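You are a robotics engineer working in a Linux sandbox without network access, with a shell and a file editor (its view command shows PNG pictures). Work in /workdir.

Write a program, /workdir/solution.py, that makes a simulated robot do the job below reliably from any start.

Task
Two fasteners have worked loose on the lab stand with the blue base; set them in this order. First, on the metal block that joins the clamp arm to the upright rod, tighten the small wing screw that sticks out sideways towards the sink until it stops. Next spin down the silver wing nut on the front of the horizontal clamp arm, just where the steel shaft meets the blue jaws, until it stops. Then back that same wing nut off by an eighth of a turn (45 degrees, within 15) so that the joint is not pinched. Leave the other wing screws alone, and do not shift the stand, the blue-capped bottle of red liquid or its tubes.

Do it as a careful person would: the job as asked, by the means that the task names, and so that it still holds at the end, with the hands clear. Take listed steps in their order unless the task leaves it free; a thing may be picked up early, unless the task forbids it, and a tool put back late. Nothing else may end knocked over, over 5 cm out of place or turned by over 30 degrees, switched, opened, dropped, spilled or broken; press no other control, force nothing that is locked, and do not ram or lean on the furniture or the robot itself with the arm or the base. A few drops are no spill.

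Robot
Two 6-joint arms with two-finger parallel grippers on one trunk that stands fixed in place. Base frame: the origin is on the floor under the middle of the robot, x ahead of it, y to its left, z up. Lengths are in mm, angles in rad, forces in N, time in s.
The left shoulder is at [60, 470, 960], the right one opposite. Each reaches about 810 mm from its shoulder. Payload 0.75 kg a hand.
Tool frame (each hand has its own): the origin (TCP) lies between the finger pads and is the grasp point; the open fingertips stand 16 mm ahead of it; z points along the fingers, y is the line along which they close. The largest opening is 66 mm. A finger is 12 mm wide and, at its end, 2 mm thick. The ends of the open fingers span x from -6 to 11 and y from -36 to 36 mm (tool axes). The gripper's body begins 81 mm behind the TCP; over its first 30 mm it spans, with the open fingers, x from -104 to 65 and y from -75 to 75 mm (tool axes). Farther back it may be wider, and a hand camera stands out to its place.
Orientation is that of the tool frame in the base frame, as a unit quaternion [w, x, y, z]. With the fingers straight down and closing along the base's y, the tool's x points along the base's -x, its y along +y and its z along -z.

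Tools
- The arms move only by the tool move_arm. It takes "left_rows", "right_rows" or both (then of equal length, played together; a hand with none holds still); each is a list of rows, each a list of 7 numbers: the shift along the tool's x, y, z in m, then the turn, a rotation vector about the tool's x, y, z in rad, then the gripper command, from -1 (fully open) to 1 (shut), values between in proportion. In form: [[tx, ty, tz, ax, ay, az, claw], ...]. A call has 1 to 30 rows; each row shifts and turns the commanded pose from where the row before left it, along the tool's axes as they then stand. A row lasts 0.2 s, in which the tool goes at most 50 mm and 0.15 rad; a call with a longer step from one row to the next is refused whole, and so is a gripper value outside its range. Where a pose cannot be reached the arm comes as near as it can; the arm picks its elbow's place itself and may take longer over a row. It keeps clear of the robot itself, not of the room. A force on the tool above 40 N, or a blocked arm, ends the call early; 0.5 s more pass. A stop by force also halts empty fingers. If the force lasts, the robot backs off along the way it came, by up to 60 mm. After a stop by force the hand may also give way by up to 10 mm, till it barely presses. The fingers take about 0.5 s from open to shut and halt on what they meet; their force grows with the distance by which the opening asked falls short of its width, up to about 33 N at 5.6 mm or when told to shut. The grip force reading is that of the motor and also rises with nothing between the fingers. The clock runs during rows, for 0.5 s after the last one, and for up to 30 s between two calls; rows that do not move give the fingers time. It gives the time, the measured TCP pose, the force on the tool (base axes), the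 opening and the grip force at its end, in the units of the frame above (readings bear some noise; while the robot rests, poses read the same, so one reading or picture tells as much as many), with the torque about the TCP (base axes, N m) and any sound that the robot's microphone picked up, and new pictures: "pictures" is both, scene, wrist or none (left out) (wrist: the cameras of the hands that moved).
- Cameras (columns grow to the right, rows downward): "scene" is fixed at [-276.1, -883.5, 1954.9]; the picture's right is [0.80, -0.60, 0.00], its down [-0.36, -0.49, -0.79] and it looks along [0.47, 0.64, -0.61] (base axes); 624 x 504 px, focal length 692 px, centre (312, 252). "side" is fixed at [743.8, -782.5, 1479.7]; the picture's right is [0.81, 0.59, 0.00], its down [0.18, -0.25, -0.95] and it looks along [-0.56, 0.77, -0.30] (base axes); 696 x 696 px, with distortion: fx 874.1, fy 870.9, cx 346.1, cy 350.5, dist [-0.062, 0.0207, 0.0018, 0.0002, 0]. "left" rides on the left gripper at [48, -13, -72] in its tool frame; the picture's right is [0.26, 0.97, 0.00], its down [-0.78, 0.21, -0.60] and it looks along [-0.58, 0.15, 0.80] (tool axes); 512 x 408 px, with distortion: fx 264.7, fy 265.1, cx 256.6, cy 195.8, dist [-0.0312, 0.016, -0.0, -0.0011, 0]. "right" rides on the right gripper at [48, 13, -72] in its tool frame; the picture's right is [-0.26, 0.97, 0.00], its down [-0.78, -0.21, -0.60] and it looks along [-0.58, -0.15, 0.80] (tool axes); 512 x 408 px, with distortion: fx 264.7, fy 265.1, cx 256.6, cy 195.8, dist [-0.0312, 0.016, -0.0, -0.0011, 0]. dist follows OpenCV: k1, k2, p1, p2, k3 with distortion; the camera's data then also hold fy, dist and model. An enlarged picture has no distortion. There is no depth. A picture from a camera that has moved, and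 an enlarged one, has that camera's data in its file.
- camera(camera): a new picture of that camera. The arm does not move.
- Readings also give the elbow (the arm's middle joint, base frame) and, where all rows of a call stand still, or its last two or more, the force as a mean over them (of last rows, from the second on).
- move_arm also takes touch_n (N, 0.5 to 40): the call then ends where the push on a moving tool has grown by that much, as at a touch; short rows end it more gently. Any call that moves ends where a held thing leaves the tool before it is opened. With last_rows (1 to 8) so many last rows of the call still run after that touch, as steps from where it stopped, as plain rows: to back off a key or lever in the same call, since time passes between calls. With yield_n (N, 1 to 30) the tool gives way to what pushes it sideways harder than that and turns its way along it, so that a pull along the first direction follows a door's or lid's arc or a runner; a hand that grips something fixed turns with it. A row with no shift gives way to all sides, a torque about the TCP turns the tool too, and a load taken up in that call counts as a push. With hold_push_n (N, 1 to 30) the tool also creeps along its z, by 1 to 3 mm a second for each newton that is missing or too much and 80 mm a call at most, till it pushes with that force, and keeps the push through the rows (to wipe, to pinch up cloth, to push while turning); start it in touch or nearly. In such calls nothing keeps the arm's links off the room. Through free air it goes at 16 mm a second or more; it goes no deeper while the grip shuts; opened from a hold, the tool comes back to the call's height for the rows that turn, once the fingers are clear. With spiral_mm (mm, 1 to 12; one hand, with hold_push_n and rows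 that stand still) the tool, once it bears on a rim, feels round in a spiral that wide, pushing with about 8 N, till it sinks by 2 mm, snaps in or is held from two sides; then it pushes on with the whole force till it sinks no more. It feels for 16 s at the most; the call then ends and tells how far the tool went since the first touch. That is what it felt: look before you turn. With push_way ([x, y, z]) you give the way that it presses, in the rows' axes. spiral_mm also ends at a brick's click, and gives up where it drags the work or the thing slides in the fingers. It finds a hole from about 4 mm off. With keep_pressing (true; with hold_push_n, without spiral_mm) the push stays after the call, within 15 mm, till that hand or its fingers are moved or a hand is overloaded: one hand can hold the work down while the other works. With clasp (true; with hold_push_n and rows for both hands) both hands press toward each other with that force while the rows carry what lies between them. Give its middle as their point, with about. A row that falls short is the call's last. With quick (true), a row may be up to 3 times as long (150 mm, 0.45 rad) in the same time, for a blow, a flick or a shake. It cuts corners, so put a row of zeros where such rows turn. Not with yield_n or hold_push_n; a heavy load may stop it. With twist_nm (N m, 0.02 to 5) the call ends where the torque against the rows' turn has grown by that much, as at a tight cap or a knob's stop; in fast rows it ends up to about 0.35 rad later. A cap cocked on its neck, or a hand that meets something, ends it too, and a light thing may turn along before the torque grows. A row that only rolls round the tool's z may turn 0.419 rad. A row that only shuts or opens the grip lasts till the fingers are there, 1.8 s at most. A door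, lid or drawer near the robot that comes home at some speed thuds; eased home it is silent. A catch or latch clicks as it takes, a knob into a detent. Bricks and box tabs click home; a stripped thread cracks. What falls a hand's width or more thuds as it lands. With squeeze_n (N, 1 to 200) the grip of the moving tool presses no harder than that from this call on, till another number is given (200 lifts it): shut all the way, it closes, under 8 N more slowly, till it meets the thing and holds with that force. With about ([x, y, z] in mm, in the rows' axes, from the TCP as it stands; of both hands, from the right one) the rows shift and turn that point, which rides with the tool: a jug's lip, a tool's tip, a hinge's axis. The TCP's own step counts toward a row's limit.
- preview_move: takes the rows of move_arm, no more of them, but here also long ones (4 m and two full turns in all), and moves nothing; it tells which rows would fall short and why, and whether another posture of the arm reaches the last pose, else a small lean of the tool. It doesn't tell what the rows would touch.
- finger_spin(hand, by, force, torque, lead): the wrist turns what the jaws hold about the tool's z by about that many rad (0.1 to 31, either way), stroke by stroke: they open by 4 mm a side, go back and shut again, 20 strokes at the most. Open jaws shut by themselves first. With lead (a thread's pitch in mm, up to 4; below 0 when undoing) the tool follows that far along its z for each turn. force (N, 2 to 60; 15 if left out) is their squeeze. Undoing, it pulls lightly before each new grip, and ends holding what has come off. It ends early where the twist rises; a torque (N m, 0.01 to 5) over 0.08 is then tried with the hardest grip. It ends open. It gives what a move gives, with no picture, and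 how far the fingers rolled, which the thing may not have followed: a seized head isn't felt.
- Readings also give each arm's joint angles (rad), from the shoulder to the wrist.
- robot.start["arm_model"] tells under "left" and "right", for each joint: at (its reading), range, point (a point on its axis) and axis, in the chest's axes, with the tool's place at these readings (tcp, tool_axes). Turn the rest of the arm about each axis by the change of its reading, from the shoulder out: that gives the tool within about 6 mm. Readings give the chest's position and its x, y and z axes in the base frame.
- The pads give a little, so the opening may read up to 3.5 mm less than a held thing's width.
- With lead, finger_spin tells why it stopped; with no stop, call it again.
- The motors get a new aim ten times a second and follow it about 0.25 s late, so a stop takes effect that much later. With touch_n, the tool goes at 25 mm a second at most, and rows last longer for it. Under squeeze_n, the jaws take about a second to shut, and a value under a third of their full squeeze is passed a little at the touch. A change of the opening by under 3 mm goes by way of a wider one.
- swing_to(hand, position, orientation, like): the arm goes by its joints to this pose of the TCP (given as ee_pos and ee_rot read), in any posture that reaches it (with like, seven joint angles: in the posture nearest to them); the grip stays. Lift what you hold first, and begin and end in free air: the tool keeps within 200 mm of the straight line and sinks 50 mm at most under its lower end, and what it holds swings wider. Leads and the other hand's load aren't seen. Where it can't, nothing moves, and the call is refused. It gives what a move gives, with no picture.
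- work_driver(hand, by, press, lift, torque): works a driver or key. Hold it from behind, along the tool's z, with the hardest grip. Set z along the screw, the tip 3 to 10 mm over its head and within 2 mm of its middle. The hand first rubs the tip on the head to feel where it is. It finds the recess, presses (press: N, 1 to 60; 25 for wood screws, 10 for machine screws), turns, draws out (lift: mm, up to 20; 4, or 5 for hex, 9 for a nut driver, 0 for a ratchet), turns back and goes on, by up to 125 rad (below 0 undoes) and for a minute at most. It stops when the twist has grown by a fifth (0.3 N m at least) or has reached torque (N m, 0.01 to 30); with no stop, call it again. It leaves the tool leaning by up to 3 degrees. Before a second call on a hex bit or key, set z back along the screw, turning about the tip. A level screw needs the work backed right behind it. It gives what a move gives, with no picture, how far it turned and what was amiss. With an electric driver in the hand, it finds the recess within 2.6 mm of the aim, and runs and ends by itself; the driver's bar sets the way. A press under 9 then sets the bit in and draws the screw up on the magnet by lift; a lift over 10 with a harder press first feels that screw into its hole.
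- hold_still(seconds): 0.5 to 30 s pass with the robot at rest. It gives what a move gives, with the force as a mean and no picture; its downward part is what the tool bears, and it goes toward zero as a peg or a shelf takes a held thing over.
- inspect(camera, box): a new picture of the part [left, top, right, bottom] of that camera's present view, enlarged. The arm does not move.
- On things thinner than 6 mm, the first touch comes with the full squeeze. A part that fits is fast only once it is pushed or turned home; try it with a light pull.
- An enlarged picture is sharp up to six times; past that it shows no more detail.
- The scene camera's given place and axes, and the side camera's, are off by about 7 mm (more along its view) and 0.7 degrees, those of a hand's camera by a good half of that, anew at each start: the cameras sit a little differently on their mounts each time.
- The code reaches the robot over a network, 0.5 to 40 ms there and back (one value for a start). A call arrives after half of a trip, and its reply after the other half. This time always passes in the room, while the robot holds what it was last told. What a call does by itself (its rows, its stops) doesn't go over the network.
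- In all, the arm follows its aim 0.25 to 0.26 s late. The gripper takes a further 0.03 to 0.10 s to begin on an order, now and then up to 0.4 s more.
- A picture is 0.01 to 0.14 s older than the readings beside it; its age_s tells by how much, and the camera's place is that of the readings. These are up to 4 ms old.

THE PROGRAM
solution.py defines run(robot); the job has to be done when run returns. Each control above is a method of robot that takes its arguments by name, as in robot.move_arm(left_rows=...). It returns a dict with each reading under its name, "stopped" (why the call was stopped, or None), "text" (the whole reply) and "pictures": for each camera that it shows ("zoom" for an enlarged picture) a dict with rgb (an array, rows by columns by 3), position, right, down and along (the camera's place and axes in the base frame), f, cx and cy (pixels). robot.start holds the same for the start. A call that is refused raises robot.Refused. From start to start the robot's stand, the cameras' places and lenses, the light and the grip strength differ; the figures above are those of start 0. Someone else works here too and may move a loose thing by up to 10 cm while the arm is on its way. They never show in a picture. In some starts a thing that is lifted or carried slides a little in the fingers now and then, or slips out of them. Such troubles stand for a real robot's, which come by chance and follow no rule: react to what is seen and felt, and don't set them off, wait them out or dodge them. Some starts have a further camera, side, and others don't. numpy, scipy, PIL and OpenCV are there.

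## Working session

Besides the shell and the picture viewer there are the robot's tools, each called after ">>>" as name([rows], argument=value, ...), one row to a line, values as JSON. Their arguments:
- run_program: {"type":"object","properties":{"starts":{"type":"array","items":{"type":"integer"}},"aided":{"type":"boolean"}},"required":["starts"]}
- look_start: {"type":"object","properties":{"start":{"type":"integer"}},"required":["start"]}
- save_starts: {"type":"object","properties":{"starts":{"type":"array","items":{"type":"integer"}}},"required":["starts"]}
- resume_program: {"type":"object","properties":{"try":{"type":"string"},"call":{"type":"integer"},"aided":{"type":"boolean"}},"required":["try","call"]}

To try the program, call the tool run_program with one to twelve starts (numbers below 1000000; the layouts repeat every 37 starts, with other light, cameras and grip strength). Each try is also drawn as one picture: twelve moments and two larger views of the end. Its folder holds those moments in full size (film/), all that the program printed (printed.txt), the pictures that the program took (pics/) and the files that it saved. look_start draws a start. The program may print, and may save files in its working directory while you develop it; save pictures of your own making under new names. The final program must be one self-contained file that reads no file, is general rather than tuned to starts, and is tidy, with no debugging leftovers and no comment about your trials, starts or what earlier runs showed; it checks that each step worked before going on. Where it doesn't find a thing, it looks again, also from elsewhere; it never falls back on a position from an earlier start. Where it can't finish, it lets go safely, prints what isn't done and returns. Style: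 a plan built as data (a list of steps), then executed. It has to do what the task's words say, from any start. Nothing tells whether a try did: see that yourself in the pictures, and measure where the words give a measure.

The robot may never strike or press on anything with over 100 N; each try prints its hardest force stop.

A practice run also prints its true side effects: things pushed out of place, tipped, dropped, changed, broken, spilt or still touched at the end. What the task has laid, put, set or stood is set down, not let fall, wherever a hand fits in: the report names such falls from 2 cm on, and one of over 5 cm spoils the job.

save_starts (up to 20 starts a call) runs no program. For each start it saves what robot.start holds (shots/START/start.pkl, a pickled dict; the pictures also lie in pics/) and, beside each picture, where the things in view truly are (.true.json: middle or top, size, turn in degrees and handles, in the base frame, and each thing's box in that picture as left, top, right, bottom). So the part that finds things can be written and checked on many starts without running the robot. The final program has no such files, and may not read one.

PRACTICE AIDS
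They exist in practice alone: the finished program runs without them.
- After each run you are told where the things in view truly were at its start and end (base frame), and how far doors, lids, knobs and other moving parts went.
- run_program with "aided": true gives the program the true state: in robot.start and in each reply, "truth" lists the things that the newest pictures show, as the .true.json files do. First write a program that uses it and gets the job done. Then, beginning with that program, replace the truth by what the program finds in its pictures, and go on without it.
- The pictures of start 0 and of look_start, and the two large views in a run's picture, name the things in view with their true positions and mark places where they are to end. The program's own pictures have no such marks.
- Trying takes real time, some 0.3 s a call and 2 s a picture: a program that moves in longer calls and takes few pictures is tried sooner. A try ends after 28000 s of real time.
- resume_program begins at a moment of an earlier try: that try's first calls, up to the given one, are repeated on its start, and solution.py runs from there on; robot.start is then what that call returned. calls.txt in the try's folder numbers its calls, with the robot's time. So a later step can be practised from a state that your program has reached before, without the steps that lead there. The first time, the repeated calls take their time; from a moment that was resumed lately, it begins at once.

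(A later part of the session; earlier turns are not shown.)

>>> run_program(starts=[5013,62718,90210,123456,250001,314160,555565,777790,888909,999998])

```text
start 5013: the program ran to its end; ended at 191 s after 176 calls; force stops 0; side effects: none; picture: runs/020_start5013/film.png
truly, at the start (base frame, mm): boss head wing screw middle [449.0, -59.0, 1075.0], turned to 50.0 degrees (shut 0.0, open 180.0); clamp shaft wing nut middle [424.0, 60.0, 1076.0], turned to 100.0 degrees (shut 0.0, open 180.0); tube clamp lever middle [424.0, 314.0, 1010.0], turned to -0.0 degrees (shut 0.0, open 70.0); green crocodile clip middle [482.0, 247.0, 1131.0], turned -89.0 degrees; green test lead middle [583.0, 436.0, 1064.0]; flow cell middle [445.0, 203.0, 1086.0], turned -89.0 degrees; pump speed knob middle [489.0, 233.0, 1041.0], turned to 124.1 degrees (shut 0.0, open 270.0); used beaker middle [550.0, -420.0, 947.0], turned -90.0 degrees; sponge middle [450.0, -650.0, 916.0]; yellow crocodile clip middle [438.0, 170.0, 1140.0], turned -89.0 degrees; peristaltic pump middle [514.0, 280.0, 982.0], turned -73.0 degrees; red bottle cap middle [565.0, -260.0, 1040.0], turned -175.0 degrees; feed tube middle [369.0, 181.0, 947.0]; return line middle [490.0, 149.0, 1154.0]; tube connector middle [402.0, 122.0, 1069.0], turned 161.0 degrees; clamp jaw middle [456.0, 133.0, 1077.0], turned to 0.0 degrees (shut 0.0, open 8.0)
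truly, at the end (base frame, mm): boss head wing screw middle [449.0, -59.0, 1075.0], turned to 0.0 degrees (shut 0.0, open 180.0); clamp shaft wing nut middle [424.0, 60.0, 1076.0], turned to 50.6 degrees (shut 0.0, open 180.0); tube clamp lever middle [424.0, 314.0, 1010.0], turned to -0.0 degrees (shut 0.0, open 70.0); green crocodile clip middle [482.0, 247.0, 1131.0], turned -89.0 degrees; green test lead middle [583.0, 436.0, 1064.0]; flow cell middle [446.0, 203.0, 1086.0], turned -89.0 degrees; pump speed knob middle [489.0, 233.0, 1041.0], turned to 124.1 degrees (shut 0.0, open 270.0); used beaker middle [550.0, -420.0, 947.0], turned -90.0 degrees; sponge middle [450.0, -650.0, 916.0]; peristaltic pump middle [514.0, 280.0, 982.0], turned -73.0 degrees; yellow crocodile clip middle [438.0, 170.0, 1140.0], turned -89.0 degrees; red bottle cap middle [565.0, -260.0, 1040.0], turned -175.0 degrees; feed tube middle [369.0, 181.0, 947.0]; tube connector middle [402.0, 122.0, 1069.0], turned 161.0 degrees; return line middle [490.0, 148.0, 1154.0]; clamp jaw middle [456.0, 133.0, 1077.0], turned to 0.0 degrees (shut 0.0, open 8.0)
truly, parts that move: boss head wing screw turns from 0 (shut) to 180 (open) degrees: 50 at the start, -0 to 50 on the way, 0 at the end; clamp shaft wing nut turns from 0 (shut) to 180 (open) degrees: 100 at the start, -0 to 100 on the way, 50.6 at the end; tube clamp lever turns from 0 (shut) to 70 (open) degrees: -0 at the start, -0 to -0 on the way, -0 at the end; pump speed knob turns from 0 (shut) to 270 (open) degrees: 124.1 at the start, 124.1 to 124.1 on the way, 124.1 at the end; clamp jaw turns from 0 (shut) to 8 (open) degrees: 0 at the start, 0 to 0 on the way, 0 at the end; stand clamp slides from 0 (shut) to 250 (open)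 mm: -56.5 at the start, -56.5 to -56.5 on the way, -56.5 at the end; pump track shoe slides from 0 (shut) to 6 (open) mm: -0 at the start, -0 to -0 on the way, -0 at the end; pump rotor turns from 0 (shut) to 360 (open) degrees: -0 at the start, -0 to -0 on the way, -0 at the end
Done: find the wing screw on the boss head.
Done: tighten the wing screw until it stops.
Done: take the right hand clear.
Done: find the wing nut on the clamp arm.
Done: spin the wing nut down until it stops.
The wing nut is 51 degrees off its stop.
Done: back the wing nut off by an eighth of a turn.
Done: take the left hand clear.

start 62718: the program ran to its end; ended at 182 s after 170 calls; force stops 0; side effects: none; picture: runs/020_start62718/film.png
truly, at the start (base frame, mm): boss head wing screw middle [449.0, -59.0, 1075.0], turned to 50.0 degrees (shut 0.0, open 180.0); clamp shaft wing nut middle [424.0, 60.0, 1076.0], turned to 100.0 degrees (shut 0.0, open 180.0); tube clamp lever middle [424.0, 314.0, 1010.0], turned to -0.0 degrees (shut 0.0, open 70.0); green crocodile clip middle [482.0, 247.0, 1131.0], turned -89.0 degrees; pump inlet tube middle [415.0, 327.0, 933.0]; green test lead middle [583.0, 436.0, 1064.0]; pump track shoe middle [434.0, 255.0, 995.0], slid to -0.0 (shut 0.0, open 6.0); tube connector middle [396.0, 321.0, 907.0], turned -53.0 degrees; flow cell middle [445.0, 203.0, 1086.0], turned -89.0 degrees; pump rotor middle [437.0, 256.0, 962.0], turned to -0.0 degrees (shut 0.0, open 360.0); pump speed knob middle [489.0, 233.0, 1041.0], turned to 124.1 degrees (shut 0.0, open 270.0); used beaker middle [550.0, -420.0, 947.0], turned -90.0 degrees; sponge middle [450.0, -650.0, 916.0]; yellow crocodile clip middle [438.0, 170.0,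 1140.0], turned -89.0 degrees; peristaltic pump middle [514.0, 280.0, 982.0], turned -73.0 degrees; red bottle cap middle [565.0, -260.0, 1040.0], turned -175.0 degrees
truly, at the end (base frame, mm): boss head wing screw middle [449.0, -59.0, 1075.0], turned to -0.0 degrees (shut 0.0, open 180.0); clamp shaft wing nut middle [424.0, 59.0, 1076.0], turned to 48.6 degrees (shut 0.0, open 180.0); tube clamp lever middle [424.0, 314.0, 1010.0], turned to -0.0 degrees (shut 0.0, open 70.0); green crocodile clip middle [482.0, 247.0, 1131.0], turned -89.0 degrees; green test lead middle [583.0, 436.0, 1064.0]; pump track shoe middle [434.0, 255.0, 995.0], slid to -0.0 (shut 0.0, open 6.0); pump rotor middle [437.0, 256.0, 962.0], turned to 0.0 degrees (shut 0.0, open 360.0); flow cell middle [446.0, 203.0, 1086.0], turned -89.0 degrees; pump speed knob middle [489.0, 233.0, 1041.0], turned to 124.1 degrees (shut 0.0, open 270.0); used beaker middle [550.0, -420.0, 947.0], turned -90.0 degrees; sponge middle [450.0, -650.0, 916.0]; peristaltic pump middle [514.0, 280.0, 982.0], turned -73.0 degrees; yellow crocodile clip middle [438.0, 170.0, 1140.0], turned -89.0 degrees; red bottle cap middle [565.0, -260.0, 1040.0], turned -175.0 degrees; feed tube middle [369.0, 181.0, 947.0]; tube connector middle [402.0, 122.0, 1069.0], turned 161.0 degrees
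truly, parts that move: boss head wing screw turns from 0 (shut) to 180 (open) degrees: 50 at the start, -0 to 50.6 on the way, -0 at the end; clamp shaft wing nut turns from 0 (shut) to 180 (open) degrees: 100 at the start, -0 to 100 on the way, 48.6 at the end; tube clamp lever turns from 0 (shut) to 70 (open) degrees: -0 at the start, -0 to -0 on the way, -0 at the end; pump track shoe slides from 0 (shut) to 6 (open) mm: -0 at the start, -0 to -0 on the way, -0 at the end; pump rotor turns from 0 (shut) to 360 (open) degrees: -0 at the start, -0 to -0 on the way, 0 at the end; pump speed knob turns from 0 (shut) to 270 (open) degrees: 124.1 at the start, 124.1 to 124.1 on the way, 124.1 at the end; stand clamp slides from 0 (shut) to 250 (open) mm: -56.5 at the start, -56.5 to -56.5 on the way, -56.5 at the end; clamp wing screw turns from 0 (shut) to 360 (open) degrees: 0.2 at the start, 0.2 to 0.2 on the way, 0.2 at the end
Done: find the wing screw on the boss head.
Done: tighten the wing screw until it stops.
Done: take the right hand clear.
Done: find the wing nut on the clamp arm.
Done: spin the wing nut down until it stops.
The wing nut is 49 degrees off its stop.
Done: back the wing nut off by an eighth of a turn.
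Done: take the left hand clear.

start 90210: the program ran to its end; ended at 183 s after 170 calls; force stops 0; side effects: none; picture: runs/020_start90210/film.png
truly, at the start (base frame, mm): boss head wing screw middle [499.0, -9.0, 1075.0], turned to 50.0 degrees (shut 0.0, open 180.0); clamp shaft wing nut middle [474.0, 110.0, 1076.0], turned to 100.0 degrees (shut 0.0, open 180.0); tube clamp lever middle [474.0, 364.0, 1010.0], turned to -0.0 degrees (shut 0.0, open 70.0); green crocodile clip middle [532.0, 297.0, 1131.0], turned -89.0 degrees; pump inlet tube middle [465.0, 377.0, 933.0]; pump track shoe middle [484.0, 305.0, 995.0], slid to -0.0 (shut 0.0, open 6.0); flow cell middle [495.0, 253.0, 1086.0], turned -89.0 degrees; pump rotor middle [487.0, 306.0, 962.0], turned to -0.0 degrees (shut 0.0, open 360.0); yellow crocodile clip middle [488.0, 220.0, 1140.0], turned -89.0 degrees; sponge middle [500.0, -600.0, 916.0]; feed tube middle [419.0, 231.0, 947.0]; green test lead middle [633.0, 486.0, 1064.0]; peristaltic pump middle [564.0, 330.0, 982.0], turned -73.0 degrees; return line middle [540.0, 199.0, 1154.0]; clamp jaw middle [506.0, 183.0, 1077.0], turned to 0.0 degrees (shut 0.0, open 8.0); tube connector middle [485.0, 234.0, 948.0], turned 72.0 degrees
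truly, at the end (base frame, mm): boss head wing screw middle [499.0, -9.0, 1075.0], turned to -0.0 degrees (shut 0.0, open 180.0); clamp shaft wing nut middle [474.0, 109.0, 1076.0], turned to 44.8 degrees (shut 0.0, open 180.0); tube clamp lever middle [474.0, 364.0, 1010.0], turned to -0.0 degrees (shut 0.0, open 70.0); pump inlet tube middle [465.0, 377.0, 933.0]; green crocodile clip middle [532.0, 297.0, 1131.0], turned -89.0 degrees; pump track shoe middle [484.0, 305.0, 995.0], slid to -0.0 (shut 0.0, open 6.0); flow cell middle [496.0, 253.0, 1086.0], turned -89.0 degrees; pump rotor middle [487.0, 306.0, 962.0], turned to 0.0 degrees (shut 0.0, open 360.0); yellow crocodile clip middle [488.0, 220.0, 1140.0], turned -89.0 degrees; feed tube middle [419.0, 231.0, 947.0]; sponge middle [500.0, -600.0, 916.0]; green test lead middle [633.0, 486.0, 1064.0]; tube connector middle [452.0, 172.0, 1069.0], turned 161.0 degrees; peristaltic pump middle [564.0, 330.0, 982.0], turned -73.0 degrees; clamp jaw middle [506.0, 183.0, 1077.0], turned to 0.0 degrees (shut 0.0, open 8.0); tube connector middle [485.0, 234.0, 948.0], turned 72.0 degrees
truly, parts that move: boss head wing screw turns from 0 (shut) to 180 (open) degrees: 50 at the start, -0 to 50.5 on the way, -0 at the end; clamp shaft wing nut turns from 0 (shut) to 180 (open) degrees: 100 at the start, -0 to 100 on the way, 44.8 at the end; tube clamp lever turns from 0 (shut) to 70 (open) degrees: -0 at the start, -0 to -0 on the way, -0 at the end; pump track shoe slides from 0 (shut) to 6 (open) mm: -0 at the start, -0 to -0 on the way, -0 at the end; pump rotor turns from 0 (shut) to 360 (open) degrees: -0 at the start, -0 to -0 on the way, 0 at the end; clamp jaw turns from 0 (shut) to 8 (open) degrees: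 0 at the start, 0 to 0 on the way, 0 at the end; stand clamp slides from 0 (shut) to 250 (open) mm: -56.5 at the start, -56.5 to -56.5 on the way, -56.5 at the end; clamp wing screw turns from 0 (shut) to 360 (open) degrees: 0.2 at the start, 0.2 to 0.2 on the way, 0.2 at the end
Done: find the wing screw on the boss head.
Done: tighten the wing screw until it stops.
Done: take the right hand clear.
Done: find the wing nut on the clamp arm.
Done: spin the wing nut down until it stops.
The wing nut is 46 degrees off its stop.
Done: back the wing nut off by an eighth of a turn.
Done: take the left hand clear.

start 123456: the program ran to its end; ended at 185 s after 176 calls; force stops 0; side effects: none; picture: runs/020_start123456/film.png
truly, at the start (base frame, mm): boss head wing screw middle [449.0, -9.0, 1075.0], turned to 50.0 degrees (shut 0.0, open 180.0); clamp shaft wing nut middle [424.0, 110.0, 1076.0], turned to 100.0 degrees (shut 0.0, open 180.0); green crocodile clip middle [482.0, 297.0, 1131.0], turned -89.0 degrees; pump track shoe middle [434.0, 305.0, 995.0], slid to -0.0 (shut 0.0, open 6.0); flow cell middle [445.0, 253.0, 1086.0], turned -89.0 degrees; tube connector middle [396.0, 371.0, 907.0], turned -53.0 degrees; pump speed knob middle [489.0, 283.0, 1041.0], turned to 124.1 degrees (shut 0.0, open 270.0); pump rotor middle [437.0, 306.0, 962.0], turned to -0.0 degrees (shut 0.0, open 360.0); yellow crocodile clip middle [438.0, 220.0, 1140.0], turned -89.0 degrees; green test lead middle [583.0, 486.0, 1064.0]; sponge middle [450.0, -600.0, 916.0]; peristaltic pump middle [514.0, 330.0, 982.0], turned -73.0 degrees; feed tube middle [369.0, 231.0, 947.0]; return line middle [490.0, 199.0, 1154.0]; cell feed line middle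 [437.0, 228.0, 976.0]; clamp jaw middle [456.0, 183.0, 1077.0], turned to 0.0 degrees (shut 0.0, open 8.0)
truly, at the end (base frame, mm): boss head wing screw middle [450.0, -9.0, 1075.0], turned to -0.0 degrees (shut 0.0, open 180.0); clamp shaft wing nut middle [424.0, 109.0, 1076.0], turned to 43.4 degrees (shut 0.0, open 180.0); green crocodile clip middle [482.0, 297.0, 1131.0], turned -89.0 degrees; pump track shoe middle [434.0, 305.0, 995.0], slid to -0.0 (shut 0.0, open 6.0); flow cell middle [446.0, 253.0, 1086.0], turned -89.0 degrees; pump rotor middle [437.0, 306.0, 962.0], turned to 0.0 degrees (shut 0.0, open 360.0); pump speed knob middle [489.0, 283.0, 1041.0], turned to 124.1 degrees (shut 0.0, open 270.0); yellow crocodile clip middle [438.0, 220.0, 1140.0], turned -89.0 degrees; green test lead middle [583.0, 486.0, 1064.0]; peristaltic pump middle [514.0, 330.0, 982.0], turned -73.0 degrees; sponge middle [450.0, -600.0, 916.0]; feed tube middle [369.0, 231.0, 947.0]; tube connector middle [402.0, 172.0, 1069.0], turned 161.0 degrees; return line middle [490.0, 198.0, 1154.0]; clamp jaw middle [456.0, 183.0, 1077.0], turned to 0.0 degrees (shut 0.0, open 8.0); used beaker middle [550.0, -370.0, 947.0], turned -90.0 degrees
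truly, parts that move: boss head wing screw turns from 0 (shut) to 180 (open) degrees: 50 at the start, -0 to 50.1 on the way, -0 at the end; clamp shaft wing nut turns from 0 (shut) to 180 (open) degrees: 100 at the start, -0 to 100 on the way, 43.4 at the end; pump track shoe slides from 0 (shut) to 6 (open) mm: -0 at the start, -0 to -0 on the way, -0 at the end; pump speed knob turns from 0 (shut) to 270 (open) degrees: 124.1 at the start, 124.1 to 124.1 on the way, 124.1 at the end; pump rotor turns from 0 (shut) to 360 (open) degrees: -0 at the start, -0 to -0 on the way, 0 at the end; clamp jaw turns from 0 (shut) to 8 (open) degrees: 0 at the start, 0 to 0 on the way, 0 at the end; stand clamp slides from 0 (shut) to 250 (open) mm: -56.5 at the start, -56.5 to -56.5 on the way, -56.5 at the end; clamp wing screw turns from 0 (shut) to 360 (open) degrees: 0.2 at the start, 0.2 to 0.2 on the way, 0.2 at the end
Done: find the wing screw on the boss head.
Done: tighten the wing screw until it stops.
Done: take the right hand clear.
Done: find the wing nut on the clamp arm.
Done: spin the wing nut down until it stops.
The wing nut is 42 degrees off its stop.
Done: back the wing nut off by an eighth of a turn.
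Done: take the left hand clear.

start 250001: the program ran to its end; ended at 180 s after 168 calls; force stops 0; side effects: none; picture: runs/020_start250001/film.png
truly, at the start (base frame, mm): boss head wing screw middle [449.0, -9.0, 1075.0], turned to 50.0 degrees (shut 0.0, open 180.0); clamp shaft wing nut middle [424.0, 110.0, 1076.0], turned to 100.0 degrees (shut 0.0, open 180.0); tube clamp lever middle [424.0, 364.0, 1010.0], turned to -0.0 degrees (shut 0.0, open 70.0); green crocodile clip middle [482.0, 297.0, 1131.0], turned -89.0 degrees; pump track shoe middle [434.0, 305.0, 995.0], slid to -0.0 (shut 0.0, open 6.0); flow cell middle [445.0, 253.0, 1086.0], turned -89.0 degrees; tube connector middle [396.0, 371.0, 907.0], turned -53.0 degrees; pump rotor middle [437.0, 306.0, 962.0], turned to -0.0 degrees (shut 0.0, open 360.0); yellow crocodile clip middle [438.0, 220.0, 1140.0], turned -89.0 degrees; green test lead middle [583.0, 486.0, 1064.0]; sponge middle [450.0, -600.0, 916.0]; peristaltic pump middle [514.0, 330.0, 982.0], turned -73.0 degrees; feed tube middle [369.0, 231.0, 947.0]; return line middle [490.0, 199.0, 1154.0]; cell feed line middle [437.0, 228.0, 976.0]; clamp jaw middle [456.0, 183.0, 1077.0], turned to 0.0 degrees (shut 0.0, open 8.0)
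truly, at the end (base frame, mm): boss head wing screw middle [449.0, -9.0, 1075.0], turned to -0.0 degrees (shut 0.0, open 180.0); clamp shaft wing nut middle [424.0, 110.0, 1076.0], turned to 49.9 degrees (shut 0.0, open 180.0); tube clamp lever middle [424.0, 364.0, 1010.0], turned to -0.0 degrees (shut 0.0, open 70.0); green crocodile clip middle [482.0, 297.0, 1131.0], turned -89.0 degrees; pump track shoe middle [434.0, 305.0, 995.0], slid to -0.0 (shut 0.0, open 6.0); flow cell middle [446.0, 253.0, 1086.0], turned -89.0 degrees; pump rotor middle [437.0, 306.0, 962.0], turned to 0.0 degrees (shut 0.0, open 360.0); yellow crocodile clip middle [438.0, 220.0, 1140.0], turned -89.0 degrees; green test lead middle [583.0, 486.0, 1064.0]; peristaltic pump middle [514.0, 330.0, 982.0], turned -73.0 degrees; sponge middle [450.0, -600.0, 916.0]; feed tube middle [369.0, 231.0, 947.0]; tube connector middle [402.0, 172.0, 1069.0], turned 161.0 degrees; return line middle [490.0, 198.0, 1154.0]; clamp jaw middle [456.0, 183.0, 1077.0], turned to 0.0 degrees (shut 0.0, open 8.0); used beaker middle [550.0, -370.0, 947.0], turned -90.0 degrees
truly, parts that move: boss head wing screw turns from 0 (shut) to 180 (open) degrees: 50 at the start, -0 to 50.7 on the way, -0 at the end; clamp shaft wing nut turns from 0 (shut) to 180 (open) degrees: 100 at the start, -0 to 100 on the way, 49.9 at the end; tube clamp lever turns from 0 (shut) to 70 (open) degrees: -0 at the start, -0 to -0 on the way, -0 at the end; pump track shoe slides from 0 (shut) to 6 (open) mm: -0 at the start, -0 to -0 on the way, -0 at the end; pump rotor turns from 0 (shut) to 360 (open) degrees: -0 at the start, -0 to -0 on the way, 0 at the end; clamp jaw turns from 0 (shut) to 8 (open) degrees: 0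 at the start, 0 to 0 on the way, 0 at the end; stand clamp slides from 0 (shut) to 250 (open) mm: -56.5 at the start, -56.5 to -56.5 on the way, -56.5 at the end; clamp wing screw turns from 0 (shut) to 360 (open) degrees: 0.2 at the start, 0.2 to 0.2 on the way, 0.2 at the end
Done: find the wing screw on the boss head.
Done: tighten the wing screw until it stops.
Done: take the right hand clear.
Done: find the wing nut on the clamp arm.
Done: spin the wing nut down until it stops.
The wing nut is 51 degrees off its stop.
Done: back the wing nut off by an eighth of a turn.
Done: take the left hand clear.

start 314160: the program ran to its end; ended at 190 s after 176 calls; force stops 0; side effects: none; picture: runs/020_start314160/film.png
truly, at the start (base frame, mm): boss head wing screw middle [449.0, -9.0, 1075.0], turned to 50.0 degrees (shut 0.0, open 180.0); clamp shaft wing nut middle [424.0, 110.0, 1076.0], turned to 100.0 degrees (shut 0.0, open 180.0); green crocodile clip middle [482.0, 297.0, 1131.0], turned -89.0 degrees; flow cell middle [445.0, 253.0, 1086.0], turned -89.0 degrees; tube connector middle [396.0, 371.0, 907.0], turned -53.0 degrees; pump speed knob middle [489.0, 283.0, 1041.0], turned to 124.1 degrees (shut 0.0, open 270.0); yellow crocodile clip middle [438.0, 220.0, 1140.0], turned -89.0 degrees; green test lead middle [583.0, 486.0, 1064.0]; sponge middle [450.0, -600.0, 916.0]; peristaltic pump middle [514.0, 330.0, 982.0], turned -73.0 degrees; feed tube middle [369.0, 231.0, 947.0]; return line middle [490.0, 199.0, 1154.0]; clamp jaw middle [456.0, 183.0, 1077.0], turned to 0.0 degrees (shut 0.0, open 8.0); used beaker middle [550.0, -370.0, 947.0], turned -90.0 degrees; suction tube middle [430.0, 134.0, 1128.0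]; clamp wing screw middle [471.0, 151.0, 1078.0], turned to 0.2 degrees (shut 0.0, open 360.0)
truly, at the end (base frame, mm): boss head wing screw middle [449.0, -9.0, 1075.0], turned to -0.0 degrees (shut 0.0, open 180.0); clamp shaft wing nut middle [424.0, 110.0, 1076.0], turned to 48.0 degrees (shut 0.0, open 180.0); green crocodile clip middle [482.0, 297.0, 1131.0], turned -89.0 degrees; flow cell middle [446.0, 253.0, 1086.0], turned -89.0 degrees; pump speed knob middle [489.0, 283.0, 1041.0], turned to 124.1 degrees (shut 0.0, open 270.0); green test lead middle [583.0, 486.0, 1064.0]; yellow crocodile clip middle [438.0, 220.0, 1140.0], turned -89.0 degrees; sponge middle [450.0, -600.0, 916.0]; peristaltic pump middle [514.0, 330.0, 982.0], turned -73.0 degrees; feed tube middle [369.0, 231.0, 947.0]; tube connector middle [402.0, 172.0, 1069.0], turned 161.0 degrees; return line middle [490.0, 198.0, 1154.0]; clamp jaw middle [456.0, 183.0, 1077.0], turned to 0.0 degrees (shut 0.0, open 8.0); used beaker middle [550.0, -370.0, 947.0], turned -90.0 degrees; suction tube middle [431.0, 134.0, 1128.0]; clamp wing screw middle [471.0, 151.0, 1078.0], turned to 0.2 degrees (shut 0.0, open 360.0)
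truly, parts that move: boss head wing screw turns from 0 (shut) to 180 (open) degrees: 50 at the start, -0 to 50.2 on the way, -0 at the end; clamp shaft wing nut turns from 0 (shut) to 180 (open) degrees: 100 at the start, -0 to 100 on the way, 48 at the end; pump speed knob turns from 0 (shut) to 270 (open) degrees: 124.1 at the start, 124.1 to 124.1 on the way, 124.1 at the end; clamp jaw turns from 0 (shut) to 8 (open) degrees: 0 at the start, 0 to 0 on the way, 0 at the end; clamp wing screw turns from 0 (shut) to 360 (open) degrees: 0.2 at the start, 0.2 to 0.2 on the way, 0.2 at the end; pump track shoe slides from 0 (shut) to 6 (open) mm: -0 at the start, -0 to -0 on the way, -0 at the end; pump rotor turns from 0 (shut) to 360 (open) degrees: -0 at the start, -0 to -0 on the way, -0 at the end; stand clamp slides from 0 (shut) to 250 (open) mm: -56.5 at the start, -56.5 to -56.5 on the way, -56.5 at the end
Done: find the wing screw on the boss head.
Done: tighten the wing screw until it stops.
Done: take the right hand clear.
Done: find the wing nut on the clamp arm.
Done: spin the wing nut down until it stops.
The wing nut is 49 degrees off its stop.
Done: back the wing nut off by an eighth of a turn.
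Done: take the left hand clear.

start 555565: the program ran to its end; ended at 182 s after 173 calls; force stops 0; side effects: none; picture: runs/020_start555565/film.png
truly, at the start (base frame, mm): boss head wing screw middle [499.0, -9.0, 1075.0], turned to 50.0 degrees (shut 0.0, open 180.0); clamp shaft wing nut middle [474.0, 110.0, 1076.0], turned to 100.0 degrees (shut 0.0, open 180.0); pump direction switch middle [513.0, 355.0, 1039.0], turned to 0.0 degrees (shut -25.0, open 25.0); green crocodile clip middle [532.0, 297.0, 1131.0], turned -89.0 degrees; pump track shoe middle [484.0, 305.0, 995.0], slid to -0.0 (shut 0.0, open 6.0); flow cell middle [495.0, 253.0, 1086.0], turned -89.0 degrees; pump rotor middle [487.0, 306.0, 962.0], turned to -0.0 degrees (shut 0.0, open 360.0); yellow crocodile clip middle [488.0, 220.0, 1140.0], turned -89.0 degrees; pump speed knob middle [539.0, 283.0, 1041.0], turned to 124.1 degrees (shut 0.0, open 270.0); sponge middle [500.0, -600.0, 916.0]; feed tube middle [419.0, 231.0, 947.0]; green test lead middle [633.0, 486.0, 1064.0]; peristaltic pump middle [564.0, 330.0, 982.0], turned -73.0 degrees; clamp jaw middle [506.0, 183.0, 1077.0], turned to 0.0 degrees (shut 0.0, open 8.0); return line middle [540.0, 199.0, 1154.0]; suction tube middle [480.0, 134.0, 1128.0]
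truly, at the end (base frame, mm): boss head wing screw middle [499.0, -9.0, 1075.0], turned to -0.0 degrees (shut 0.0, open 180.0); clamp shaft wing nut middle [474.0, 109.0, 1076.0], turned to 45.5 degrees (shut 0.0, open 180.0); pump direction switch middle [513.0, 355.0, 1039.0], turned to 0.0 degrees (shut -25.0, open 25.0); green crocodile clip middle [532.0, 297.0, 1131.0], turned -89.0 degrees; pump track shoe middle [484.0, 305.0, 995.0], slid to -0.0 (shut 0.0, open 6.0); flow cell middle [496.0, 253.0, 1086.0], turned -89.0 degrees; pump rotor middle [487.0, 306.0, 962.0], turned to 0.0 degrees (shut 0.0, open 360.0); yellow crocodile clip middle [488.0, 220.0, 1140.0], turned -89.0 degrees; pump speed knob middle [539.0, 283.0, 1041.0], turned to 124.1 degrees (shut 0.0, open 270.0); feed tube middle [419.0, 231.0, 947.0]; sponge middle [500.0, -600.0, 916.0]; green test lead middle [633.0, 486.0, 1064.0]; tube connector middle [452.0, 172.0, 1069.0], turned 161.0 degrees; peristaltic pump middle [564.0, 330.0, 982.0], turned -73.0 degrees; clamp jaw middle [506.0, 183.0, 1077.0], turned to 0.0 degrees (shut 0.0, open 8.0); return line middle [540.0, 199.0, 1154.0]
truly, parts that move: boss head wing screw turns from 0 (shut) to 180 (open) degrees: 50 at the start, -0 to 51.1 on the way, -0 at the end; clamp shaft wing nut turns from 0 (shut) to 180 (open) degrees: 100 at the start, -0 to 100 on the way, 45.5 at the end; pump direction switch turns from -25 (shut) to 25 (open) degrees: 0 at the start, 0 to 0 on the way, 0 at the end; pump track shoe slides from 0 (shut) to 6 (open) mm: -0 at the start, -0 to -0 on the way, -0 at the end; pump rotor turns from 0 (shut) to 360 (open) degrees: -0 at the start, -0 to -0 on the way, 0 at the end; pump speed knob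 turns from 0 (shut) to 270 (open) degrees: 124.1 at the start, 124.1 to 124.1 on the way, 124.1 at the end; clamp jaw turns from 0 (shut) to 8 (open) degrees: 0 at the start, 0 to 0 on the way, 0 at the end; stand clamp slides from 0 (shut) to 250 (open) mm: -56.5 at the start, -56.5 to -56.5 on the way, -56.5 at the end
Done: find the wing screw on the boss head.
Done: tighten the wing screw until it stops.
Done: take the right hand clear.
Done: find the wing nut on the clamp arm.
Done: spin the wing nut down until it stops.
The wing nut is 46 degrees off its stop.
Done: back the wing nut off by an eighth of a turn.
Done: take the left hand clear.

start 777790: the program ran to its end; ended at 194 s after 189 calls; force stops 0; side effects: none; picture: runs/020_start777790/film.png
truly, at the start (base frame, mm): boss head wing screw middle [499.0, -9.0, 1075.0], turned to 50.0 degrees (shut 0.0, open 180.0); clamp shaft wing nut middle [474.0, 110.0, 1076.0], turned to 100.0 degrees (shut 0.0, open 180.0); green crocodile clip middle [532.0, 297.0, 1131.0], turned -89.0 degrees; pump inlet tube middle [465.0, 377.0, 933.0]; pump track shoe middle [484.0, 305.0, 995.0], slid to -0.0 (shut 0.0, open 6.0); flow cell middle [495.0, 253.0, 1086.0], turned -89.0 degrees; pump rotor middle [487.0, 306.0, 962.0], turned to -0.0 degrees (shut 0.0, open 360.0); yellow crocodile clip middle [488.0, 220.0, 1140.0], turned -89.0 degrees; pump speed knob middle [539.0, 283.0, 1041.0], turned to 124.1 degrees (shut 0.0, open 270.0); sponge middle [500.0, -600.0, 916.0]; feed tube middle [419.0, 231.0, 947.0]; green test lead middle [633.0, 486.0, 1064.0]; peristaltic pump middle [564.0, 330.0, 982.0], turned -73.0 degrees; return line middle [540.0, 199.0, 1154.0];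 clamp jaw middle [506.0, 183.0, 1077.0], turned to 0.0 degrees (shut 0.0, open 8.0); suction tube middle [480.0, 134.0, 1128.0]
truly, at the end (base frame, mm): boss head wing screw middle [499.0, -9.0, 1075.0], turned to -0.0 degrees (shut 0.0, open 180.0); clamp shaft wing nut middle [474.0, 110.0, 1076.0], turned to 47.0 degrees (shut 0.0, open 180.0); green crocodile clip middle [532.0, 297.0, 1131.0], turned -89.0 degrees; pump track shoe middle [484.0, 305.0, 995.0], slid to -0.0 (shut 0.0, open 6.0); flow cell middle [496.0, 253.0, 1086.0], turned -89.0 degrees; pump rotor middle [487.0, 306.0, 962.0], turned to 0.0 degrees (shut 0.0, open 360.0); yellow crocodile clip middle [488.0, 220.0, 1140.0], turned -89.0 degrees; pump speed knob middle [539.0, 283.0, 1041.0], turned to 124.1 degrees (shut 0.0, open 270.0); feed tube middle [419.0, 231.0, 947.0]; sponge middle [500.0, -600.0, 916.0]; green test lead middle [633.0, 486.0, 1064.0]; tube connector middle [452.0, 172.0, 1069.0], turned 161.0 degrees; peristaltic pump middle [564.0, 330.0, 982.0], turned -73.0 degrees; clamp jaw middle [506.0, 183.0, 1077.0], turned to 0.0 degrees (shut 0.0, open 8.0); tube connector middle [485.0, 234.0, 948.0], turned 72.0 degrees; return line middle [540.0, 198.0, 1154.0]
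truly, parts that move: boss head wing screw turns from 0 (shut) to 180 (open) degrees: 50 at the start, -0 to 50.5 on the way, -0 at the end; clamp shaft wing nut turns from 0 (shut) to 180 (open) degrees: 100 at the start, -0 to 100 on the way, 47 at the end; pump track shoe slides from 0 (shut) to 6 (open) mm: -0 at the start, -0 to -0 on the way, -0 at the end; pump rotor turns from 0 (shut) to 360 (open) degrees: -0 at the start, -0 to -0 on the way, 0 at the end; pump speed knob turns from 0 (shut) to 270 (open) degrees: 124.1 at the start, 124.1 to 124.1 on the way, 124.1 at the end; clamp jaw turns from 0 (shut) to 8 (open) degrees: 0 at the start, 0 to 0 on the way, 0 at the end; stand clamp slides from 0 (shut) to 250 (open) mm: -56.5 at the start, -56.5 to -56.5 on the way, -56.5 at the end; clamp wing screw turns from 0 (shut) to 360 (open) degrees: 0.2 at the start, 0.2 to 0.2 on the way, 0.2 at the end
Done: find the wing screw on the boss head.
Done: tighten the wing screw until it stops.
Done: take the right hand clear.
Done: find the wing nut on the clamp arm.
Done: spin the wing nut down until it stops.
The wing nut is 48 degrees off its stop.
Done: back the wing nut off by an eighth of a turn.
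Done: take the left hand clear.

start 888909: the program ran to its end; ended at 191 s after 173 calls; force stops 0; side effects: none; picture: runs/020_start888909/film.png
truly, at the start (base frame, mm): boss head wing screw middle [499.0, -9.0, 1075.0], turned to 50.0 degrees (shut 0.0, open 180.0); clamp shaft wing nut middle [474.0, 110.0, 1076.0], turned to 100.0 degrees (shut 0.0, open 180.0); tube clamp lever middle [474.0, 364.0, 1010.0], turned to -0.0 degrees (shut 0.0, open 70.0); green crocodile clip middle [532.0, 297.0, 1131.0], turned -89.0 degrees; pump inlet tube middle [465.0, 377.0, 933.0]; tube connector middle [446.0, 371.0, 907.0], turned -53.0 degrees; flow cell middle [495.0, 253.0, 1086.0], turned -89.0 degrees; pump rotor middle [487.0, 306.0, 962.0], turned to -0.0 degrees (shut 0.0, open 360.0); yellow crocodile clip middle [488.0, 220.0, 1140.0], turned -89.0 degrees; pump speed knob middle [539.0, 283.0, 1041.0], turned to 124.1 degrees (shut 0.0, open 270.0); sponge middle [500.0, -600.0, 916.0]; feed tube middle [419.0, 231.0, 947.0]; green test lead middle [633.0, 486.0, 1064.0]; tube connector middle [452.0, 172.0, 1069.0], turned 161.0 degrees; peristaltic pump middle [564.0, 330.0, 982.0], turned -73.0 degrees; clamp jaw middle [506.0, 183.0, 1077.0], turned to 0.0 degrees (shut 0.0, open 8.0)
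truly, at the end (base frame, mm): boss head wing screw middle [499.0, -9.0, 1075.0], turned to -0.0 degrees (shut 0.0, open 180.0); clamp shaft wing nut middle [474.0, 109.0, 1076.0], turned to 41.6 degrees (shut 0.0, open 180.0); tube clamp lever middle [474.0, 364.0, 1010.0], turned to -0.0 degrees (shut 0.0, open 70.0); pump inlet tube middle [465.0, 377.0, 933.0]; green crocodile clip middle [532.0, 297.0, 1131.0], turned -89.0 degrees; tube connector middle [446.0, 371.0, 907.0], turned -53.0 degrees; flow cell middle [496.0, 253.0, 1086.0], turned -89.0 degrees; pump rotor middle [487.0, 306.0, 962.0], turned to 0.0 degrees (shut 0.0, open 360.0); yellow crocodile clip middle [488.0, 220.0, 1140.0], turned -89.0 degrees; pump speed knob middle [539.0, 283.0, 1041.0], turned to 124.1 degrees (shut 0.0, open 270.0); feed tube middle [419.0, 231.0, 947.0]; sponge middle [500.0, -600.0, 916.0]; green test lead middle [633.0, 486.0, 1064.0]; tube connector middle [452.0, 172.0, 1069.0], turned 161.0 degrees; peristaltic pump middle [564.0, 330.0, 982.0], turned -73.0 degrees; clamp jaw middle [506.0, 183.0, 1077.0], turned to 0.0 degrees (shut 0.0, open 8.0)
truly, parts that move: boss head wing screw turns from 0 (shut) to 180 (open) degrees: 50 at the start, -0 to 51.2 on the way, -0 at the end; clamp shaft wing nut turns from 0 (shut) to 180 (open) degrees: 100 at the start, -0 to 100 on the way, 41.6 at the end; tube clamp lever turns from 0 (shut) to 70 (open) degrees: -0 at the start, -0 to -0 on the way, -0 at the end; pump rotor turns from 0 (shut) to 360 (open) degrees: -0 at the start, -0 to -0 on the way, 0 at the end; pump speed knob turns from 0 (shut) to 270 (open) degrees: 124.1 at the start, 124.1 to 124.1 on the way, 124.1 at the end; clamp jaw turns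 from 0 (shut) to 8 (open) degrees: 0 at the start, 0 to 0 on the way, 0 at the end; pump track shoe slides from 0 (shut) to 6 (open) mm: -0 at the start, -0 to -0 on the way, -0 at the end; stand clamp slides from 0 (shut) to 250 (open) mm: -56.5 at the start, -56.5 to -56.5 on the way, -56.5 at the end
Done: find the wing screw on the boss head.
Done: tighten the wing screw until it stops.
Done: take the right hand clear.
Done: find the wing nut on the clamp arm.
Done: spin the wing nut down until it stops.
The wing nut is 42 degrees off its stop.
Done: back the wing nut off by an eighth of a turn.
Done: take the left hand clear.

start 999998: the program ran to its end; ended at 195 s after 190 calls; force stops 0; side effects: none; picture: runs/020_start999998/film.png
truly, at the start (base frame, mm): boss head wing screw middle [449.0, -9.0, 1075.0], turned to 50.0 degrees (shut 0.0, open 180.0); clamp shaft wing nut middle [424.0, 110.0, 1076.0], turned to 100.0 degrees (shut 0.0, open 180.0); green crocodile clip middle [482.0, 297.0, 1131.0], turned -89.0 degrees; pump track shoe middle [434.0, 305.0, 995.0], slid to -0.0 (shut 0.0, open 6.0); pump inlet tube middle [415.0, 377.0, 933.0]; flow cell middle [445.0, 253.0, 1086.0], turned -89.0 degrees; tube connector middle [396.0, 371.0, 907.0], turned -53.0 degrees; pump speed knob middle [489.0, 283.0, 1041.0], turned to 124.1 degrees (shut 0.0, open 270.0); pump rotor middle [437.0, 306.0, 962.0], turned to -0.0 degrees (shut 0.0, open 360.0); yellow crocodile clip middle [438.0, 220.0, 1140.0], turned -89.0 degrees; green test lead middle [583.0, 486.0, 1064.0]; sponge middle [450.0, -600.0, 916.0]; peristaltic pump middle [514.0, 330.0, 982.0], turned -73.0 degrees; feed tube middle [369.0, 231.0, 947.0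]; return line middle [490.0, 199.0, 1154.0]; clamp jaw middle [456.0, 183.0, 1077.0], turned to 0.0 degrees (shut 0.0, open 8.0)
truly, at the end (base frame, mm): boss head wing screw middle [449.0, -9.0, 1075.0], turned to -0.0 degrees (shut 0.0, open 180.0); clamp shaft wing nut middle [424.0, 109.0, 1076.0], turned to 44.2 degrees (shut 0.0, open 180.0); green crocodile clip middle [482.0, 297.0, 1131.0], turned -89.0 degrees; pump track shoe middle [434.0, 305.0, 995.0], slid to -0.0 (shut 0.0, open 6.0); flow cell middle [446.0, 253.0, 1086.0], turned -89.0 degrees; pump rotor middle [437.0, 306.0, 962.0], turned to 0.0 degrees (shut 0.0, open 360.0); pump speed knob middle [489.0, 283.0, 1041.0], turned to 124.1 degrees (shut 0.0, open 270.0); yellow crocodile clip middle [438.0, 220.0, 1140.0], turned -89.0 degrees; green test lead middle [583.0, 486.0, 1064.0]; peristaltic pump middle [514.0, 330.0, 982.0], turned -73.0 degrees; sponge middle [450.0, -600.0, 916.0]; feed tube middle [369.0, 231.0, 947.0]; tube connector middle [402.0, 172.0, 1069.0], turned 161.0 degrees; return line middle [490.0, 198.0, 1154.0]; clamp jaw middle [456.0, 183.0, 1077.0], turned to 0.0 degrees (shut 0.0, open 8.0); used beaker middle [550.0, -370.0, 947.0], turned -90.0 degrees
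truly, parts that move: boss head wing screw turns from 0 (shut) to 180 (open) degrees: 50 at the start, -0 to 50.9 on the way, -0 at the end; clamp shaft wing nut turns from 0 (shut) to 180 (open) degrees: 100 at the start, -0 to 100 on the way, 44.2 at the end; pump track shoe slides from 0 (shut) to 6 (open) mm: -0 at the start, -0 to -0 on the way, -0 at the end; pump speed knob turns from 0 (shut) to 270 (open) degrees: 124.1 at the start, 124.1 to 124.1 on the way, 124.1 at the end; pump rotor turns from 0 (shut) to 360 (open) degrees: -0 at the start, -0 to -0 on the way, 0 at the end; clamp jaw turns from 0 (shut) to 8 (open) degrees: 0 at the start, 0 to 0 on the way, 0 at the end; stand clamp slides from 0 (shut) to 250 (open) mm: -56.5 at the start, -56.5 to -56.5 on the way, -56.5 at the end; clamp wing screw turns from 0 (shut) to 360 (open) degrees: 0.2 at the start, 0.2 to 0.2 on the way, 0.2 at the end
Done: find the wing screw on the boss head.
Done: tighten the wing screw until it stops.
Done: take the right hand clear.
Done: find the wing nut on the clamp arm.
Done: spin the wing nut down until it stops.
The wing nut is 45 degrees off its stop.
Done: back the wing nut off by an eighth of a turn.
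Done: take the left hand clear.
```

```bash
cd /workdir && cmp solution.py final_v1.py && echo same && grep -n -i -E "open\(|pickle|truth|imwrite|trial" solution.py
```

```text
same
```

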